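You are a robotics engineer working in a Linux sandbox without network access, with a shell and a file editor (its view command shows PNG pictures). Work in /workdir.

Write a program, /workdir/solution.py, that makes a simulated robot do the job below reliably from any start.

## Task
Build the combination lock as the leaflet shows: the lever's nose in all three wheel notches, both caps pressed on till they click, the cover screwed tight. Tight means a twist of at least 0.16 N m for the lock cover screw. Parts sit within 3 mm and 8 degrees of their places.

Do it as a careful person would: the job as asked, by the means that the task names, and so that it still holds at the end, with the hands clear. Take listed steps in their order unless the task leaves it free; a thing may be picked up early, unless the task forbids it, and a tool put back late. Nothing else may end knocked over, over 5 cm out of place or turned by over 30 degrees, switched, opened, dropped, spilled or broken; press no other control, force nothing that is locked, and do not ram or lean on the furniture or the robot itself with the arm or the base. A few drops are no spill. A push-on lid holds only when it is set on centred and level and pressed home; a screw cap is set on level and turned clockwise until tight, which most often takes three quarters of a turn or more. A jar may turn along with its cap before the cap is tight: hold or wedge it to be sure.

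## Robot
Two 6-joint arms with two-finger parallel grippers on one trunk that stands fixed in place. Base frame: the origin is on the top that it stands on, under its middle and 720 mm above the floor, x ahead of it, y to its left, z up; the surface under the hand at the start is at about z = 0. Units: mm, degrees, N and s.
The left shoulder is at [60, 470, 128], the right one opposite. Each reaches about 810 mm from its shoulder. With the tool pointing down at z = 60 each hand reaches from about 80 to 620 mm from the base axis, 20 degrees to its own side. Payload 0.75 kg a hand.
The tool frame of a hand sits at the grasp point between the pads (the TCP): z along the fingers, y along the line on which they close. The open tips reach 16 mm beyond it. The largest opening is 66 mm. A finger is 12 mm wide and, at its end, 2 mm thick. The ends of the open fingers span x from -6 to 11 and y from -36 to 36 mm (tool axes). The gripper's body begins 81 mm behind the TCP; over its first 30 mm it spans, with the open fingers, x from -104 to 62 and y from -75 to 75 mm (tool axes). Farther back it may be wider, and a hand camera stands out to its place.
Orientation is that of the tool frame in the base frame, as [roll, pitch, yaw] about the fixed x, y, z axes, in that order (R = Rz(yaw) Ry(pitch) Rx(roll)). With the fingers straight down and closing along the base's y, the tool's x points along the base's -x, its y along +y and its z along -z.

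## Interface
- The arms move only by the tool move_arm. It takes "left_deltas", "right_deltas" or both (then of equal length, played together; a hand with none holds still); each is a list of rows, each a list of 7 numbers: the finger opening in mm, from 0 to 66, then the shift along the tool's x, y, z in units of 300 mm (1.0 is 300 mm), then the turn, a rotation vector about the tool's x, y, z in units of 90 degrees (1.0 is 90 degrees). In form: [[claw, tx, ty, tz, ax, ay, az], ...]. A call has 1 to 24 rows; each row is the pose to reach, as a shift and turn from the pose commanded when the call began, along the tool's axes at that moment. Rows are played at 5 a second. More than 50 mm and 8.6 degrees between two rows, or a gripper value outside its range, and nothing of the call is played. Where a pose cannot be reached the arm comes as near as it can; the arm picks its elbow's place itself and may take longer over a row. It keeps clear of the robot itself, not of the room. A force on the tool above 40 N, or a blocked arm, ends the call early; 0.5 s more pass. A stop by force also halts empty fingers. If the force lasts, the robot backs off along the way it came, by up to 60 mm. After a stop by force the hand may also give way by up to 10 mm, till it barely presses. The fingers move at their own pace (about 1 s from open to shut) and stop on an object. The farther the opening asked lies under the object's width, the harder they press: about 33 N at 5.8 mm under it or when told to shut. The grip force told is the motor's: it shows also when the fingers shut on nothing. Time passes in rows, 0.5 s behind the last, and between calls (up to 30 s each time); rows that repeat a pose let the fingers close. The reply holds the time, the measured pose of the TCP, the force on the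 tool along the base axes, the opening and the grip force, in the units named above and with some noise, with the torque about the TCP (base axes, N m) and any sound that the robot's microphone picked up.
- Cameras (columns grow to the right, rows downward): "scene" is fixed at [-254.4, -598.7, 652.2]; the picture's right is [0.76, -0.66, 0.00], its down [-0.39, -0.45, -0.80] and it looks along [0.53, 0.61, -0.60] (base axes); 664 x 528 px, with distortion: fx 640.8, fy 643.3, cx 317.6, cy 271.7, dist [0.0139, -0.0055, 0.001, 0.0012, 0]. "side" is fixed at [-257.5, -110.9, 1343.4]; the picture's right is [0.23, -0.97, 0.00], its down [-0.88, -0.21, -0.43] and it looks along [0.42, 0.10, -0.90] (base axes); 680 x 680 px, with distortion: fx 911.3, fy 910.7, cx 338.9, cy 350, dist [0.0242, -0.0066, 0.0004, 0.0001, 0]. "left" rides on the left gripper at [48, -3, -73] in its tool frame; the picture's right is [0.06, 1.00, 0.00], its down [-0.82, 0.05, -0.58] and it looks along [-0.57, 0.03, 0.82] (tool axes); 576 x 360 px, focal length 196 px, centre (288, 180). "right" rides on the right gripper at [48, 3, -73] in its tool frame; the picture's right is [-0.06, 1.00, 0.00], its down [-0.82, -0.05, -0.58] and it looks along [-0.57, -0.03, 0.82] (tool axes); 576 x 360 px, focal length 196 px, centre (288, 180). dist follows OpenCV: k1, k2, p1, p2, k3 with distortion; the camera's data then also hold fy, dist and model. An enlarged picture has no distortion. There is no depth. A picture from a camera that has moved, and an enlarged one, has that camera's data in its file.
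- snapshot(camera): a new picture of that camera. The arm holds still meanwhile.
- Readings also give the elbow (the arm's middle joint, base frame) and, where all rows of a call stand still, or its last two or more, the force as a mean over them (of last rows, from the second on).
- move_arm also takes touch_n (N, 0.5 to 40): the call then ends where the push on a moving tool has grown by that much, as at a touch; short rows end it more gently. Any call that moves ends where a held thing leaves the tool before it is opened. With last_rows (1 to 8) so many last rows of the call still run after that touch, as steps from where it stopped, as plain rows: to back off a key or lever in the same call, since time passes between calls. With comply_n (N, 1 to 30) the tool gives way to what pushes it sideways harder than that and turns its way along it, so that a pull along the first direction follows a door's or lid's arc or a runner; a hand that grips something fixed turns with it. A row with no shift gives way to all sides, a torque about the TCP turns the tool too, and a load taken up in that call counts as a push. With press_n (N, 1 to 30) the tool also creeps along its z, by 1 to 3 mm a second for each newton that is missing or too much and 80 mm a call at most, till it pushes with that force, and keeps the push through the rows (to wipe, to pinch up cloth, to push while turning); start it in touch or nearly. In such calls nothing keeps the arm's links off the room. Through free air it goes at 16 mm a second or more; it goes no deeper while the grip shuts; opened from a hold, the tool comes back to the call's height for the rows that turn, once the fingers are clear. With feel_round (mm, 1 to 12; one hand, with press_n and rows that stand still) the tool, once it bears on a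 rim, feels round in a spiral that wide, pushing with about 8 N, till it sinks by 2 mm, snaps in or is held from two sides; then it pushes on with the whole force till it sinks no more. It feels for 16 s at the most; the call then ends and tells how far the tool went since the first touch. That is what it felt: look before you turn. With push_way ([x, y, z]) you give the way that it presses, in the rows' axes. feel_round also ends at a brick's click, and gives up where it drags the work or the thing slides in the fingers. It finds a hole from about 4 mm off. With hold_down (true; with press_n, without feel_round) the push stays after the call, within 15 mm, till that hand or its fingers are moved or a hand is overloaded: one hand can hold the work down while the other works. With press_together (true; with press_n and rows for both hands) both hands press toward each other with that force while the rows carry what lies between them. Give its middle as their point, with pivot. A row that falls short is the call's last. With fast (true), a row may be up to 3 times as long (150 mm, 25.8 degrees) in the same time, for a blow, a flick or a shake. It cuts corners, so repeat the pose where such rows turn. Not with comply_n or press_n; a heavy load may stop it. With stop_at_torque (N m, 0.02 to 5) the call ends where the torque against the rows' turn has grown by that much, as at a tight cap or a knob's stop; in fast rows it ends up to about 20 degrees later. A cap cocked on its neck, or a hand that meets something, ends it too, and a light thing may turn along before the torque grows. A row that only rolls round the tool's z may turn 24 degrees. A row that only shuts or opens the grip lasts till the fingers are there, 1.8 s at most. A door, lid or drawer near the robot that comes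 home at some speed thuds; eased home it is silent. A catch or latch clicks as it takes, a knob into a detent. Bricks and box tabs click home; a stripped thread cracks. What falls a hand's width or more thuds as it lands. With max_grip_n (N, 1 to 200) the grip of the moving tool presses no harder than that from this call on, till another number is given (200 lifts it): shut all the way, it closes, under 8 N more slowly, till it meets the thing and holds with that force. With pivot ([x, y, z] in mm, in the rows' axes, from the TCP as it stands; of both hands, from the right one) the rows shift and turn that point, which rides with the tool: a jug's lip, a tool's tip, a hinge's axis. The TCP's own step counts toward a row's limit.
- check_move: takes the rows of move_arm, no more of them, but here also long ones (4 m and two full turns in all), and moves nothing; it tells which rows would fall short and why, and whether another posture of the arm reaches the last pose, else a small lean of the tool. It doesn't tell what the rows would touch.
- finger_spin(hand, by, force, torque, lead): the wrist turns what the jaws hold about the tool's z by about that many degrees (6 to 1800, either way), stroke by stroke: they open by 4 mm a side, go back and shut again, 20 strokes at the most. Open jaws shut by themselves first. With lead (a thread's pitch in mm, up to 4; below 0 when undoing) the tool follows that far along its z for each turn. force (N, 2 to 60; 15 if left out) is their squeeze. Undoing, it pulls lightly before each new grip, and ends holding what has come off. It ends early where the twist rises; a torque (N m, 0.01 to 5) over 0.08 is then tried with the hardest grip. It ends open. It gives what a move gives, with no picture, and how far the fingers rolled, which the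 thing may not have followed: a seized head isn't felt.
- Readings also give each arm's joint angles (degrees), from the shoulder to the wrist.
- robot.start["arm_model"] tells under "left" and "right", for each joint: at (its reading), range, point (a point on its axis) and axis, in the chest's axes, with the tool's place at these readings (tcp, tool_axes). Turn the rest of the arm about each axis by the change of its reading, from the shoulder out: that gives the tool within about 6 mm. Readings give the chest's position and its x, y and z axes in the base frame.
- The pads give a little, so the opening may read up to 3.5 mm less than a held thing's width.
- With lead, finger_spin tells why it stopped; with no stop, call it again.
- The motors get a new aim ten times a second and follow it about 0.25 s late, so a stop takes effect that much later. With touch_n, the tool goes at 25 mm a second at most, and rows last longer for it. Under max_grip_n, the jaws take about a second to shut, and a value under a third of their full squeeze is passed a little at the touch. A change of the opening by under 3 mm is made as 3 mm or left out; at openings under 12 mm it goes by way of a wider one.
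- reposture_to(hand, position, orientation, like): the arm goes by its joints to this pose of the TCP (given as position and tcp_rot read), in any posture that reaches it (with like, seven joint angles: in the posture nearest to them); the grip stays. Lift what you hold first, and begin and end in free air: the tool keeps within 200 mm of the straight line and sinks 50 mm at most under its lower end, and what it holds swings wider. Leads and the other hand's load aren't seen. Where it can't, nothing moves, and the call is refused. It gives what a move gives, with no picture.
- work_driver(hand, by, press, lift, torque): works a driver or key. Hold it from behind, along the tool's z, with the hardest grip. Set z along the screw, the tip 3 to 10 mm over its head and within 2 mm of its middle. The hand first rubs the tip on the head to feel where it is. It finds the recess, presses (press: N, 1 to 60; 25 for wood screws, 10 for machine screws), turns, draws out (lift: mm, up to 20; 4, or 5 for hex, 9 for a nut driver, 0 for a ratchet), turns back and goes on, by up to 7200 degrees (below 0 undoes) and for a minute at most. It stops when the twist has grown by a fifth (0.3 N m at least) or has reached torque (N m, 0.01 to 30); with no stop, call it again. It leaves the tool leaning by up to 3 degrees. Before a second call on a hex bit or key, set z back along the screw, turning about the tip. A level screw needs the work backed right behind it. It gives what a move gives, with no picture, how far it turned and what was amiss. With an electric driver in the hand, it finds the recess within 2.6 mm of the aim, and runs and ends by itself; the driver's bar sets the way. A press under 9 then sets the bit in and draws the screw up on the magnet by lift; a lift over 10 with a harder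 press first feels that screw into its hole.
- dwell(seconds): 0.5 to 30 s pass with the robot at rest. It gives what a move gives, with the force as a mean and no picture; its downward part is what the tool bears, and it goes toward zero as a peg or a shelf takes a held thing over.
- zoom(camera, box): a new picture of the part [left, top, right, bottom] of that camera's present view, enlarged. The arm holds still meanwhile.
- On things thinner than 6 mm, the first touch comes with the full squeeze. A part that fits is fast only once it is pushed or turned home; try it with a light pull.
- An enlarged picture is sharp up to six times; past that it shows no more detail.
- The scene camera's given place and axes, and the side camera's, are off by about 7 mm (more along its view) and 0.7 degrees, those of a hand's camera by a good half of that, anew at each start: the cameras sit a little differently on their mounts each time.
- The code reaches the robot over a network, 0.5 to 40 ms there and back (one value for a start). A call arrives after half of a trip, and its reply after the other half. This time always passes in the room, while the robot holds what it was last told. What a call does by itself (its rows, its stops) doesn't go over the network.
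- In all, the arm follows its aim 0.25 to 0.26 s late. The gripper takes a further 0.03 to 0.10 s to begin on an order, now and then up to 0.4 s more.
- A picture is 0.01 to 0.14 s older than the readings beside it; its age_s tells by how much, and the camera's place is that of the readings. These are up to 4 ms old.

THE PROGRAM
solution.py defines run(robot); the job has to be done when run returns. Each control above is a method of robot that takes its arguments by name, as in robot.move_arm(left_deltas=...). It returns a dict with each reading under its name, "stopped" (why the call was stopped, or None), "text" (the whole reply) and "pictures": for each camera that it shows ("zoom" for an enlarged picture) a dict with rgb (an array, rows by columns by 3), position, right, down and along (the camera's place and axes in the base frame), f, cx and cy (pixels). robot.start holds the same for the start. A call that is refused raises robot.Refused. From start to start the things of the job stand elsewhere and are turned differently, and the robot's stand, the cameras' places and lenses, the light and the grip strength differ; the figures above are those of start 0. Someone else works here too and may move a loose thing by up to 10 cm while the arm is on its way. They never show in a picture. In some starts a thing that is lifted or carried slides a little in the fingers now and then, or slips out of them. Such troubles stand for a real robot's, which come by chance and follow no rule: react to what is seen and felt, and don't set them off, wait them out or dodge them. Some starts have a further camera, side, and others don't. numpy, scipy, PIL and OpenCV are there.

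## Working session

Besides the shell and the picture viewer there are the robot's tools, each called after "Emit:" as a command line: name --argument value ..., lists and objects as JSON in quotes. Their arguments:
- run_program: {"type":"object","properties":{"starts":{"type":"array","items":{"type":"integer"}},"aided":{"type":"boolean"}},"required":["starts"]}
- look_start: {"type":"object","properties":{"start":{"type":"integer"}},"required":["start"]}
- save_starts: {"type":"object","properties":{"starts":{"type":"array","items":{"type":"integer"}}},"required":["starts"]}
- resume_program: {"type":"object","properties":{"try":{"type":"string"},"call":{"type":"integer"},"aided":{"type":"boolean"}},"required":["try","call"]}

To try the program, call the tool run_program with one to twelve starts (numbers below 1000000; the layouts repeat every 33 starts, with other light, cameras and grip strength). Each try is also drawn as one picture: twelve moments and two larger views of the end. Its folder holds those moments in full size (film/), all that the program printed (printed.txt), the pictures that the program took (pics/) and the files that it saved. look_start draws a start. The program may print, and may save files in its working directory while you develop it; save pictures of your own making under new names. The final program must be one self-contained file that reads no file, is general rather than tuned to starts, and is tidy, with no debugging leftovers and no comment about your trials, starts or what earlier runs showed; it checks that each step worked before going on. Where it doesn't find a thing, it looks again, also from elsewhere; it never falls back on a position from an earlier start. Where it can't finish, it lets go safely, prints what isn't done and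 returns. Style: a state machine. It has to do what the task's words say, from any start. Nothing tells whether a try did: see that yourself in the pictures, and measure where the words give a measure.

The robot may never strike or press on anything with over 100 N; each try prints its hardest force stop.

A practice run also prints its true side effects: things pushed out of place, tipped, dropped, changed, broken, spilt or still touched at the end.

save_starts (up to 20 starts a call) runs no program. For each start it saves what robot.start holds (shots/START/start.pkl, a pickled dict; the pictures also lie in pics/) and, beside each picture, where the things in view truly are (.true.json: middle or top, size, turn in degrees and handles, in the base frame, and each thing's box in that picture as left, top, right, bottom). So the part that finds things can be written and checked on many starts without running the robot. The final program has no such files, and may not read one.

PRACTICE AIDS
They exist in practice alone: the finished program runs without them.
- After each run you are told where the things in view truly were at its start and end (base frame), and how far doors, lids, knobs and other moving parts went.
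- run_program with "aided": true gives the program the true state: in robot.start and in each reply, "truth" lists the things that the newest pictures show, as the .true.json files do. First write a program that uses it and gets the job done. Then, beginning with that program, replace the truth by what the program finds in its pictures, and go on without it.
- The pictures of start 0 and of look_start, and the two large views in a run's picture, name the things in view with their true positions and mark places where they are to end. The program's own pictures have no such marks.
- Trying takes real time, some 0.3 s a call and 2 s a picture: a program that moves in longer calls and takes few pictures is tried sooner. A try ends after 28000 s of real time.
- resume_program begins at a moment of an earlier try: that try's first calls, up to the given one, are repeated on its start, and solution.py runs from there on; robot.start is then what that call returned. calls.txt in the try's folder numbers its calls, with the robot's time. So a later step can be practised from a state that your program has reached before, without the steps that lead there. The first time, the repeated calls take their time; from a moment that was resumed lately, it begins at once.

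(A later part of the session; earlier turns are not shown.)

```bash
cd /workdir && ls && wc -l src/*.py dev/*.py && cat src/00_head.py src/10_geometry.py
```

```text
build.py
core.py
ctl.py
dev
exp
kfit.py
mont.py
ortho.py
pics
py
runs
sfm.py
shots
solution.py
src
start0
    25 src/00_head.py
    67 src/10_geometry.py
   191 src/20_arm.py
   177 src/30_camera.py
   231 src/40_shape.py
   160 src/50_parts.py
   181 src/60_space.py
   251 src/70_bench.py
   238 src/80_job.py
    30 dev/det.py
    68 dev/e10.py
    65 dev/e5.py
    24 dev/e6.py
     8 dev/e7.py
     8 dev/e8.py
    13 dev/e9.py
     7 dev/ed.py
    24 dev/fake.py
    51 dev/h.py
     1 dev/known.py
    24 dev/log.py
     2 dev/mk.py
   110 dev/off.py
    19 dev/prep.py
    15 dev/ref.py
  1990 total
"""Build the combination lock with a two-armed robot.

The arms first calibrate their joints and hand cameras on pictures of the bench and map it.
A state machine then takes the parts in the leaflet's order: find, pick, relay or stand up
where needed, fit, verify. Lengths are in mm, angles in degrees, poses are 4 x 4 matrices.
"""
from dataclasses import dataclass, field
from functools import cached_property, lru_cache
from itertools import islice, product

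import cv2
import numpy as np
from scipy import ndimage, sparse
from scipy.sparse.csgraph import connected_components
from scipy.spatial import ConvexHull
from scipy.spatial.transform import Rotation

X, Y, Z = 0, 1, 2
UP = np.array([0.0, 0.0, 1.0])


class Trouble(Exception):
    """A step did not work out."""


# ---------------------------------------------------------------- geometry

def rot(axis, degrees):
    """Turn about a coordinate axis; an array of angles gives an array of poses."""
    angle = np.radians(degrees)
    T = np.zeros(np.shape(angle) + (4, 4))
    i, j = (axis + 1) % 3, (axis + 2) % 3
    T[..., axis, axis] = T[..., 3, 3] = 1
    T[..., i, i] = T[..., j, j] = np.cos(angle)
    T[..., j, i], T[..., i, j] = np.sin(angle), -np.sin(angle)
    return T


def shift(x=0.0, y=0.0, z=0.0):
    offset = np.stack(np.broadcast_arrays(x, y, z), -1)
    T = np.tile(np.eye(4), offset.shape[:-1] + (1, 1))
    T[..., :3, 3] = offset
    return T


def make_pose(position, matrix):
    T = shift(*position)
    T[:3, :3] = Rotation.from_matrix(matrix).as_matrix()
    return T


def small_pose(step):
    """Pose from a shift and a rotation vector."""
    return make_pose(step[:3], Rotation.from_rotvec(step[3:], degrees=True).as_matrix())


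def pose_step(T):
    """Shift and rotation vector of a pose."""
    turn = Rotation.from_matrix(T[..., :3, :3]).as_rotvec(degrees=True)
    return np.concatenate([T[..., :3, 3], turn], -1)


def apply(T, points):
    return np.asarray(points) @ np.swapaxes(T[..., :3, :3], -1, -2) + T[..., None, :3, 3].reshape(
        T.shape[:-2] + (1,) * (np.ndim(points) - 1) + (3,))


def unit(vectors):
    return vectors / np.maximum(norm(vectors, axis=-1, keepdims=True), 1e-9)


def angle_between(a, b):
    return np.degrees(np.arccos(np.clip(np.sum(unit(a) * unit(b), -1), -1, 1)))


def wrap(degrees):
    return (degrees + 180) % 360 - 180


def heading(vector):
    return np.degrees(np.arctan2(vector[..., Y], vector[..., X]))


def grid(*axes):
    """All combinations of the given values, one flat array for each axis."""
    return [a.ravel().astype(float) for a in np.meshgrid(*axes, indexing='ij')]


inv, norm = np.linalg.inv, np.linalg.norm
DOWN = rot(Y, 180)
```

```bash
cd /workdir && cat src/20_arm.py
```

```text
# ---------------------------------------------------------------- arms

UPPER_ARM, FOREARM, HAND_LENGTH, ELBOW_CRANK = 305.9, 300.0, 199.74, 11.22
JOINT_LOW = np.array([-170, -100, 20, -110, 14, -170])
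JOINT_HIGH = np.array([170, 66, 172, 110, 122, 170])
DEAD_BAND = np.array([0.3, 0.5, 0.5, 0.2, 0.2, 0.35])
RUN_UP = np.array([0.6, 0, 0, 1.0, 0, 1.0])
LINK_WEIGHTS = (1.06e-3, 0.7e-3, 1.2e-3)
ROW_TURN, MAX_ROWS, WIDE_OPEN = 6.0, 24, 66.0


class Link:
    """The robot's controls, with the newest readings kept."""

    def __init__(self, robot):
        self.robot, self.reading, self.clicks = robot, robot.start, 0

    def call(self, control, **arguments):
        try:
            reply = getattr(self.robot, control)(**arguments)
        except self.robot.Refused as refusal:
            raise Trouble(f'{control} was refused: {refusal}') from refusal
        if 'left_position' in reply:
            self.reading = reply
            self.clicks += any(line.startswith('heard') and ('snap' in line or 'click' in line)
                               for line in reply['text'].splitlines())
        return reply


class Arm:
    """One arm. Poses and joints are true ones, that is readings corrected by the calibration."""

    def __init__(self, link, side):
        self.link, self.side = link, side
        self.sign = -1 if side == 'left' else 1
        self.shoulder = np.array([60.0, -470.0 * self.sign, 128.0])
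        self.offset = np.zeros(6)
        self.trim = np.zeros(6)
        self.opening = WIDE_OPEN
        self.command = self.read_joints()
        self.aim = self.command.copy()
        self.in_step = False
        picture = link.reading['pictures'][side]
        self.lens = np.array([picture['cx'], picture['cy'], picture['f']], float)
        self.frame = np.array(np.shape(picture['rgb'])[1::-1]) if 'rgb' in picture else np.array([576, 360])
        self.told_mount = inv(self.read_pose()) @ told_camera(picture)
        self.mount = self.told_mount.copy()

    def frames(self, joints):
        """Poses of the shoulder, the elbow, the wrist's three joints and the tool."""
        q = np.moveaxis(np.asarray(joints, float), -1, 0)
        waist = shift(*self.shoulder) @ rot(Z, self.sign * q[0])
        elbow = waist @ rot(Y, q[1] + ELBOW_CRANK) @ shift(z=UPPER_ARM)
        wrist = elbow @ rot(Y, q[2] - 90 - ELBOW_CRANK) @ shift(x=FOREARM)
        hand = wrist @ rot(X, self.sign * q[3]) @ rot(Y, q[4]) @ rot(X, self.sign * q[5])
        return elbow, wrist, hand @ rot(Y, 90) @ shift(z=HAND_LENGTH)

    def forward(self, joints):
        return self.frames(joints)[-1]

    def inverse(self, T):
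        """Joints for tool poses, elbow up; NaN where out of reach."""
        wrist = T[..., :3, 3] - HAND_LENGTH * T[..., :3, Z] - self.shoulder
        out, high = norm(wrist[..., :2], axis=-1), wrist[..., Z]
        span = np.hypot(out, high)
        cosine = (UPPER_ARM ** 2 + span ** 2 - FOREARM ** 2) / (2 * UPPER_ARM * span)
        lean = np.arctan2(out, high) - np.arccos(np.where(abs(cosine) < 1, cosine, np.nan))
        pitch = np.degrees(np.arctan2(UPPER_ARM * np.cos(lean) - high, out - UPPER_ARM * np.sin(lean)))
        W = rot(Y, -pitch) @ rot(Z, -heading(wrist)) @ T @ rot(Y, -90)
        second = np.degrees(lean) - ELBOW_CRANK
        return np.stack([self.sign * heading(wrist), second, pitch + 90 - second,
                         self.sign * np.degrees(np.arctan2(W[..., 1, 0], -W[..., 2, 0])),
                         np.degrees(np.arccos(np.clip(W[..., 0, 0], -1, 1))),
                         self.sign * np.degrees(np.arctan2(W[..., 0, 1], W[..., 0, 2]))], -1)

    def read(self, name):
        return self.link.reading[f'{self.side}_{name}']

    def read_pose(self):
        turn = Rotation.from_euler('xyz', self.read('tcp_rot'), degrees=True)
        return make_pose(self.read('position'), turn.as_matrix())

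    def read_joints(self):
        return self.inverse(self.read_pose())

    @property
    def joints(self):
        return self.read_joints() + self.offset

    @property
    def pose(self):
        return self.forward(self.joints)

    def command_for(self, joints):
        """The command under which the arm hangs at these joints."""
        nudged = joints + np.vstack([np.zeros(6), 0.1 * np.eye(6)])
        energy = sum(weight * frame[:, Z, 3] for weight, frame in zip(LINK_WEIGHTS, self.frames(nudged)))
        return joints - self.offset + self.trim + (energy[1:] - energy[0]) / np.radians(0.1)

    def send(self, commands, **options):
        """Play joint commands as rows; tells whether all of them were played."""
        for first in range(0, len(commands), MAX_ROWS):
            chunk = np.array(commands[first:first + MAX_ROWS])
            steps = pose_step(inv(self.forward(self.command)) @ self.forward(chunk))
            rows = [[float(self.opening), *map(float, step / ([300] * 3 + [90] * 3))] for step in steps]
            reply = self.link.call('move_arm', **{f'{self.side}_deltas': rows}, **options)
            self.command = chunk[-1]
            if reply['stopped'] or 'out of reach' in reply['text']:
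                self.lose_step()
                return False
        return True

    def lose_step(self):
        """After a stop the robot holds the arm where it is; count further rows from there."""
        self.aim = self.joints
        self.command, self.in_step = self.command_for(self.aim), False

    def regain_step(self):
        """In free air, give the arm an absolute command so that relative rows add up again."""
        self.aim, self.trim = self.joints, np.zeros(6)
        self.command = self.command_for(self.aim)
        T = self.forward(self.command)
        angles = Rotation.from_matrix(T[:3, :3]).as_euler('xyz', degrees=True)
        self.link.call('reposture_to', hand=self.side, position=T[:3, 3].tolist(),
                       orientation=angles.tolist(), like=np.insert(self.command, 2, 0).tolist())
        self.in_step = True

    def between(self, path, speed):
        """Joints along a path of waypoints, at most `speed` mm or a row's turn apart."""
        fine = np.vstack([np.linspace(a, b, 8, endpoint=False) for a, b in zip(path, path[1:])] + [path[-1]])
        poses = self.forward(fine)
        steps = pose_step(inv(poses[:-1]) @ poses[1:])
        effort = np.maximum(norm(steps[:, :3], axis=1) / speed, norm(steps[:, 3:], axis=1) / ROW_TURN)
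        clock = np.r_[0, np.cumsum(effort + 1e-9)]
        ticks = np.linspace(0, clock[-1], int(np.ceil(clock[-1])) + 1)[1:]
        return np.array([np.interp(ticks, clock, joint) for joint in fine.T]).T

    def follow(self, *legs, **options):
        """Play legs of (waypoints, speed), leading each moving joint by its friction."""
        commands, drive = [], np.zeros(6)
        for waypoints, speed in legs:
            if np.isnan(waypoints).any():
                raise Trouble('a pose is out of reach')
            for aim in self.between(np.vstack([self.aim, waypoints]), speed):
                drive, self.aim = np.clip(drive + (aim - self.aim) / 0.1, -1, 1), aim
                commands.append(self.command_for(aim) + DEAD_BAND * drive)
        return self.send(commands + commands[-1:], **options)

    def straight(self, start, end):
        """Waypoints on the line between two poses."""
        step = pose_step(inv(start) @ end)
        count = int(norm(step[:3]) / 12) + 1
        return self.inverse(np.array([start @ small_pose(step * k / count) for k in range(1, count + 1)]))

    def go(self, T, speed=15.0, **options):
        return self.follow((self.straight(self.forward(self.aim), T), speed), **options)

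    def come_down(self, T, clear=0.0, speed=5.0):
        """Come down onto a pose, each joint from the same side every time and in line from `clear` above it."""
        above, in_line = shift(z=clear + 14) @ T, shift(z=clear) @ T
        approach = self.straight(self.forward(self.aim), above)
        run_up = approach[-1:] - RUN_UP
        descent = np.vstack([self.straight(above, in_line), self.straight(in_line, T)])
        return self.follow((approach, 18), (run_up, 18), (descent, speed))

    def learn_trim(self, gain):
        self.trim -= np.clip(gain * (self.joints - self.aim), -1, 1)

    def land(self, T, tolerance, clear=0.0, tries=4):
        """Come down onto a pose in free air, again and again until it is met."""
        for attempt in range(tries):
            if not self.come_down(T, clear):
                raise Trouble('the arm met something on its way down')
            error = self.pose[:3, 3] - T[:3, 3]
            note('  land', error, (self.joints - self.aim)) #dev
            self.learn_trim(0.5 if attempt else 0.8)
            if norm(error * (1, 1, 0.7)) < tolerance:
                break
        return error

    def grip(self, opening):
        """Work the fingers on the spot; gives the opening they reach."""
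        self.opening = float(np.clip(opening, 0, WIDE_OPEN))
        self.send([self.command] * 2)
        return self.read('grip_width')


def told_camera(picture):
    return make_pose(picture['position'], np.array([picture['right'], picture['down'], picture['along']]).T)
```

```bash
cd /workdir && cat src/70_bench.py
```

```text
# ---------------------------------------------------------------- the survey of the bench

SURVEY_ROWS = {'left': (80, 230, 380, 540), 'right': (-40, -180, -310)}
SURVEY_COLUMNS = (90, 270, 450), (130, 340, 490)
SURVEY_BOX = np.array([0.25, 0, 0.75, 0.5])     # the part of the picture above the fingers
BENCH_LOW, BENCH_HIGH = (-0.11, -0.16, -0.75), (0.13, 0.16, 0.5)
PEG_SHOULDER, BACK_ROW, WALL = 18.0, 440.0, 1000.0


def survey_postures(arm, lap):
    """Joints from which a hand's camera sees the bench from many sides; each lap gives other ones."""
    yaw, way, slant = grid(np.arange(0, 360, 15), np.arange(0, 360, 30), (8, 18, 28))
    looks = rot(Z, way) @ rot(Y, slant) @ rot(Z, yaw - way) @ DOWN @ shift(z=-320) @ rot(Y, 10)
    rows = SURVEY_ROWS[arm.side]
    spots = [(x, y) for columns, order in zip(SURVEY_COLUMNS, (rows, rows[::-1]))
             for row, y in enumerate(order) for x in columns[::1 - 2 * (row % 2)]]
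    for k, spot in enumerate(spots, 31 * lap):
        tools = shift(*spot) @ looks @ shift(*-arm.mount[:3, 3])
        joints = np.nan_to_num(arm.inverse(tools), nan=999)
        hand = apply(tools, hand_points(WIDE_OPEN)[::3])
        safe = (np.all((joints > JOINT_LOW) & (joints < JOINT_HIGH), -1) & (arm.frames(joints)[0][:, Y, 3] < 490)
                & np.all((hand > (20, -600, 140)) & (hand < (560, 490, 600)), (1, 2))
                & (norm(tools[:, :2, 3], axis=1) > 175) & (norm(hand[..., :2], axis=-1).min(1) > 70))
        cost = (abs(joints[:, 5] - 130 * np.sin(0.9 * k)) / 30 + abs(wrap(way - 137.5 * k)) / 60
                + abs(slant - (24 if k % 3 else 10)) / 10)
        if safe.any():
            yield joints[np.argmin(np.where(safe, cost, np.inf))]


def parking(arm):
    return shift(300, -380 * arm.sign, 230) @ rot(Z, 25 * arm.sign) @ DOWN


def silhouette(view, placed, grow):
    """The pixels that (shape, pose) pairs cover."""
    mask = np.zeros(view.size[::-1], np.uint8)
    for shape, pose in placed:
        for solid in shape.solids:
            pixels, depth = view.project(apply(pose, solid))
            if depth.min() > 10:
                cv2.fillConvexPoly(mask, cv2.convexHull(np.rint(pixels).astype(np.int32)), 1)
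    return cv2.dilate(mask, np.ones((2 * grow + 1, 2 * grow + 1)))


def open_pixels(view):
    return 1 - silhouette(view, [view.fingers], 3)


def mosaic(views, height):
    """The median of all views laid onto the map at a height; NaN where under two see it."""
    layers = np.full((*MAP_SHAPE, 3, len(views)), 255, np.uint8)
    count = np.zeros(MAP_SHAPE, int)
    for k, view in enumerate(views):
        laid = view.from_above(np.dstack([view.rgb, 255 * open_pixels(view)]), MAP_CORNER, CELL, MAP_SHAPE, height)
        seen = laid[..., 3] == 255
        layers[seen, :, k] = laid[seen, :3]
        count += seen
    layers.sort(kind='stable')
    middle = [np.take_along_axis(layers, index[..., None, None], 3)[..., 0] for index in ((count - 1) // 2, count // 2)]
    return np.where(count[..., None] >= 2, np.mean(middle, 0, np.float32), np.nan)


def tint(rgb, white):
    red, green, blue = np.moveaxis(np.log((rgb + 4) / (white + 4), dtype=np.float32), -1, 0)
    return np.stack([red - green, blue - green, green], -1)


def reshaped(mask, operation, deep, wide):
    """A mask on the map, opened, closed or grown with an oval of this size."""
    oval = cv2.getStructuringElement(cv2.MORPH_ELLIPSE, (int(wide / CELL) | 1, int(deep / CELL) | 1))
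    return cv2.morphologyEx(mask.astype(np.uint8), operation, oval)


def footprints(placed, grow):
    return reshaped(draw_solids(placed) > 0, cv2.MORPH_DILATE, 2 * grow + 1, 2 * grow + 1)


@lru_cache(maxsize=48)
def edge_maps(view, level):
    """The strength of edges in a picture, 0 to 255, for eight directions of their normal."""
    right, down = (cv2.Sobel(log_picture(view, level), -1, *order, scale=0.25) for order in ((1, 0), (0, 1)))
    turns = rot(Z, 22.5 * np.arange(8))[:, :2, X].tolist()
    return np.array([255 * edge_strength(cos * right + sin * down, cos * down - sin * right)
                     for cos, sin in turns], np.uint8)


def best_views(views, point, others, count):
    """The nearest views that show a point."""
    def shows(view):
        return view.inside(view.project(point)[0], 6) and not any(
            shape.hides(apply(inv(pose), [point]), apply(inv(pose), view.eye), 0)[0]
            for shape, pose in [*others, view.fingers])
    return sorted(filter(shows, views), key=lambda view: norm(view.eye - point) / view.focal)[:count]


def search(kind, spot, floors, views, others):
    """For each way a thing can lie, the pose near a spot in which its edges match the views best."""
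    shape, trials = kind.shape, []
    span = shape.grain * np.arange(-6, 7)
    offsets = np.transpose(grid(span, span, np.subtract(floors, np.mean(floors))))
    for rest in kind.rests:
        upright = kind.round and abs(rest[Z, Z]) > 0.999
        for turn in [0] if upright else np.arange(0, 360, min(15, 120 * shape.grain / shape.radius)):
            pose = shift(*spot, np.mean(floors)) @ rot(Z, turn) @ rest
            middle, total, count = apply(pose, shape.middle), np.zeros(len(offsets)), 0
            for view in views:
                _, pixels, normals, scale = seen_edges(shape, pose, view, others)
                if len(pixels) > 6:
                    level = int(np.clip(np.log2(shape.grain * scale.mean()), 0, 4))
                    maps, few = edge_maps(view, level), slice(None, None, len(pixels) // 80 + 1)
                    moved = pixels[few, None] + view.project(middle + offsets)[0] - view.project(middle)[0]
                    column, row = np.clip(np.rint(moved / 2 ** level), 0, np.array(maps.shape[:0:-1]) - 1).astype(int).T
                    total += maps[np.rint(heading(normals[few]) / 22.5).astype(int) % 8, row, column].sum(1) / 255
                    count += len(moved)
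            trials.append(Fit(shift(*offsets[total.argmax()]) @ pose, total.max() / (count + 20), count))
    return sorted(trials, key=lambda trial: -trial.score)


def lettering(pose, views):
    """How much of the cover's yellow lettering shows where it should be."""
    points = apply(pose, np.transpose(grid(range(28, 50), range(8, 16), [62])))
    colours = [sample(log_picture(view, 0), view.project(points)[0]) for view in views
               if view.inside(view.project(points)[0]).all()]
    return np.median([np.std(colour[:, 0] - colour[:, 1]) for colour in colours] or [0])


def hollowness(shape, pose, views, others):
    """Above zero if a part's bore shows where it should be, below zero if it shows at the other end."""
    around = np.c_[rot(Z, np.arange(0, 360, 30))[:, :2, X], np.zeros(12)]
    votes = [0.0]
    for view, (height, sign) in product(views, ((-0.6, 1), (2 * shape.middle[Z] + 0.6, -1))):
        centre = apply(pose, (0, 0, height))
        facing = -sign * pose[:3, Z] @ unit(view.eye - centre)
        if facing > 0.3 and best_views([view], centre, others, 1):
            bore, rim = (np.median(sample(log_picture(view, 0), view.project(
                apply(pose, share * shape.breadth * around + (0, 0, height)))[0]).max(-1)) for share in (0.12, 0.39))
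            votes.append(sign * facing * (rim - bore - 0.35))
    return sum(votes)


def examine(kind, spot, floor, views, others):
    """The best pose of a thing near a spot, on a floor given as a height map."""
    shape, on_pegs = kind.shape, kind in (wheel, spacer, disc)
    floors = np.unique(floor[map_cells(spot + np.transpose(grid((-8, 8), (-8, 8))))])
    floors = np.r_[floors, [PEG_SHOULDER] * bool(on_pegs and floors.max())] - 0.3
    middle = np.r_[spot, floors.max() + apply(kind.rests[0], shape.middle)[Z] + 2]
    others = [(other, pose) for other, pose in others
              if norm(apply(pose, other.middle) - middle) < other.radius + shape.radius + 40]
    views = best_views(views, middle, others, 7)
    trials = search(kind, spot, floors, views, others)
    if len(views) < 2 or trials[0].score < 0.2:
        return Fit(None)

    def refine(pose, reach, tilt=0.1, lift=0.7):
        return fit(shape, pose, views, (reach, reach, lift, tilt, tilt, 8), reach, others=others)

    starts = []
    for trial in trials:
        if trial.score > 0.8 * trials[0].score and all(norm(pose_step(inv(pose) @ trial.pose)[3:]) > 20 for pose in starts):
            starts.append(trial.pose)
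    fits = [refine(pose, 1.2 * shape.grain) for pose in starts[:4]]
    if kind is cover:
        return refine(max((fits[0].pose, fits[0].pose @ rot(Z, 180)), key=lambda pose: lettering(pose, views)), 3)
    best = max(fits, key=lambda found: found.score)
    if not on_pegs and np.ptp(floor[map_cells(apply(best.pose, shape.corners))]) > 0:
        leaning = refine(refine(best.pose, 3.5, 12, 4).pose, 2.5, 8, 3)
        if leaning.score > best.score + 0.05:
            return leaning
    return best


class Survey:
    """Pictures of the whole bench, and what can be found in them."""

    def __init__(self, views):
        self.views = views
        mosaics = {height: mosaic(views, height) for height in (8, 20, 60)}
        near = mosaics[8][map_cells(np.transpose(grid(range(30, 480, 6), range(-250, 450, 6))))]
        hues = tint(near, np.ones(3))[:, :2]
        self.white = np.median(near[norm(hues - np.nanmedian(hues, 0), axis=1) < 0.1], 0)
        self.tints = {height: np.nan_to_num(tint(rgb, self.white)) for height, rgb in mosaics.items()}

    def verdicts(self, view, known):
        """For each pixel, as three masks, whether it shows the bench top, a known thing or something else."""
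        colour = tint(cv2.GaussianBlur(view.rgb, (0, 0), 1.5).astype(np.float32), self.white)
        bench = cv2.erode(np.all((colour > BENCH_LOW) & (colour < BENCH_HIGH), -1).astype(np.uint8), np.ones((3, 3)))
        thing = silhouette(view, known, 2)
        return np.dstack([bench & ~thing, thing, ~bench & ~thing]) & open_pixels(view)[..., None]

    def votes(self, masks, level):
        laid = [view.from_above(mask, MAP_CORNER, CELL, MAP_SHAPE, level) for view, mask in zip(self.views, masks)]
        return np.moveaxis(sum(laid), -1, 0)

    def obstacles(self, known):
        """A height map of what stands on the bench besides the known things: all that no view sees through.

        What lies behind anything wide at the back is taken to rise like the leaflet, and the left edge is a wall.
        """
        masks = [self.verdicts(view, known) for view in self.views]
        bench, thing, other = self.votes(masks, 0)
        labels = ndimage.label(reshaped((bench + thing > 0) & (other <= 2 * bench), cv2.MORPH_OPEN, 4, 4))[0]
        taken = labels != np.bincount(labels[labels > 0]).argmax()
        taken &= footprints(known, 6) == 0
        fence = reshaped(taken, cv2.MORPH_OPEN, 4, 80)
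        fence[:map_cells(np.array([BACK_ROW, 0]))[X]] = 0
        solid = reshaped(taken, cv2.MORPH_OPEN, 32, 32) | reshaped(np.maximum.accumulate(fence), cv2.MORPH_CLOSE, 1, 120)
        for view, mask in zip(self.views, masks):
            mask[..., 0] &= cv2.warpPerspective(1 - solid, view.homography(MAP_CORNER, CELL, 0), view.size)
        height = np.minimum(100 + 1.5 * CELL * cv2.distanceTransform(solid, cv2.DIST_L2, 5), 260)
        for level in (110, 95, 80, 65, 50, 35, 20):
            bench, _, other = self.votes(masks, level)
            height[(reshaped((bench >= 2) | (bench > other), cv2.MORPH_OPEN, 8, 8) > 0) & (height > level)] = level
        height = solid * cv2.dilate(solid * height, np.ones((9, 9)))
        (near, far), (left, _) = map_cells(np.array([[220, 420], [BACK_ROW, 420]]))
        height[:, left + int(np.median(np.c_[solid[near:far, left:], np.ones(far - near)].argmax(1))):] = WALL
        return height

    def blobs(self, part, taken):
        """Spots where a patch of the part's size has its colour, the likeliest first."""
        half, response = part.shape.breadth / 2 / CELL, 0
        for height in (60,) if part.kind is cover else (8, 20):
            unlike = np.minimum(50 * norm((self.tints[height] - part.colour) * (3, 3, 1), axis=-1) + 10, 255)
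            around = cv2.medianBlur(unlike.astype(np.uint8), min(2 * int(3 * half) + 1, 255))
            response = np.maximum(response, 1 - cv2.GaussianBlur(unlike, (0, 0), 0.45 * half) / around)
        peaks = np.argwhere((response == ndimage.maximum_filter(response, int(2 * half))) & (response > 0.04) & ~taken)
        for peak in sorted(map(tuple, peaks), key=lambda peak: -response[peak]):
            if not taken[peak]:
                labels = ndimage.label(response >= 0.6 * response[peak])[0]
                blob = labels == labels[peak]
                cells = np.argwhere(blob)
                if np.ptp(cells, axis=0).max() * CELL < 2 * part.shape.radius + 12 and taken[blob].mean() < 0.3:
                    self.like = response[peak] #dev
                    yield MAP_CORNER + CELL * cells.mean(0)
                taken = taken | blob

    def find(self, part, floor, others, obstacles=0):
        """Look for a part on a floor, clear of other things; gives its pose or None."""
        taken = footprints([robot_body(), *others], 3) + obstacles > 0
        taken[:map_cells(np.zeros(2))[X]] = True
        best = Fit(None, 0.22)
        self.log = [] #dev
        for spot in islice(self.blobs(part, taken), 8):
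            found = examine(part.kind, spot, floor, self.views, others)
            self.log.append((spot, self.like, found.score, found.pose)) #dev
            if found.score > best.score and found.seen > 60:
                best = found
            if best.score > 0.52:
                break
        return best.pose
```

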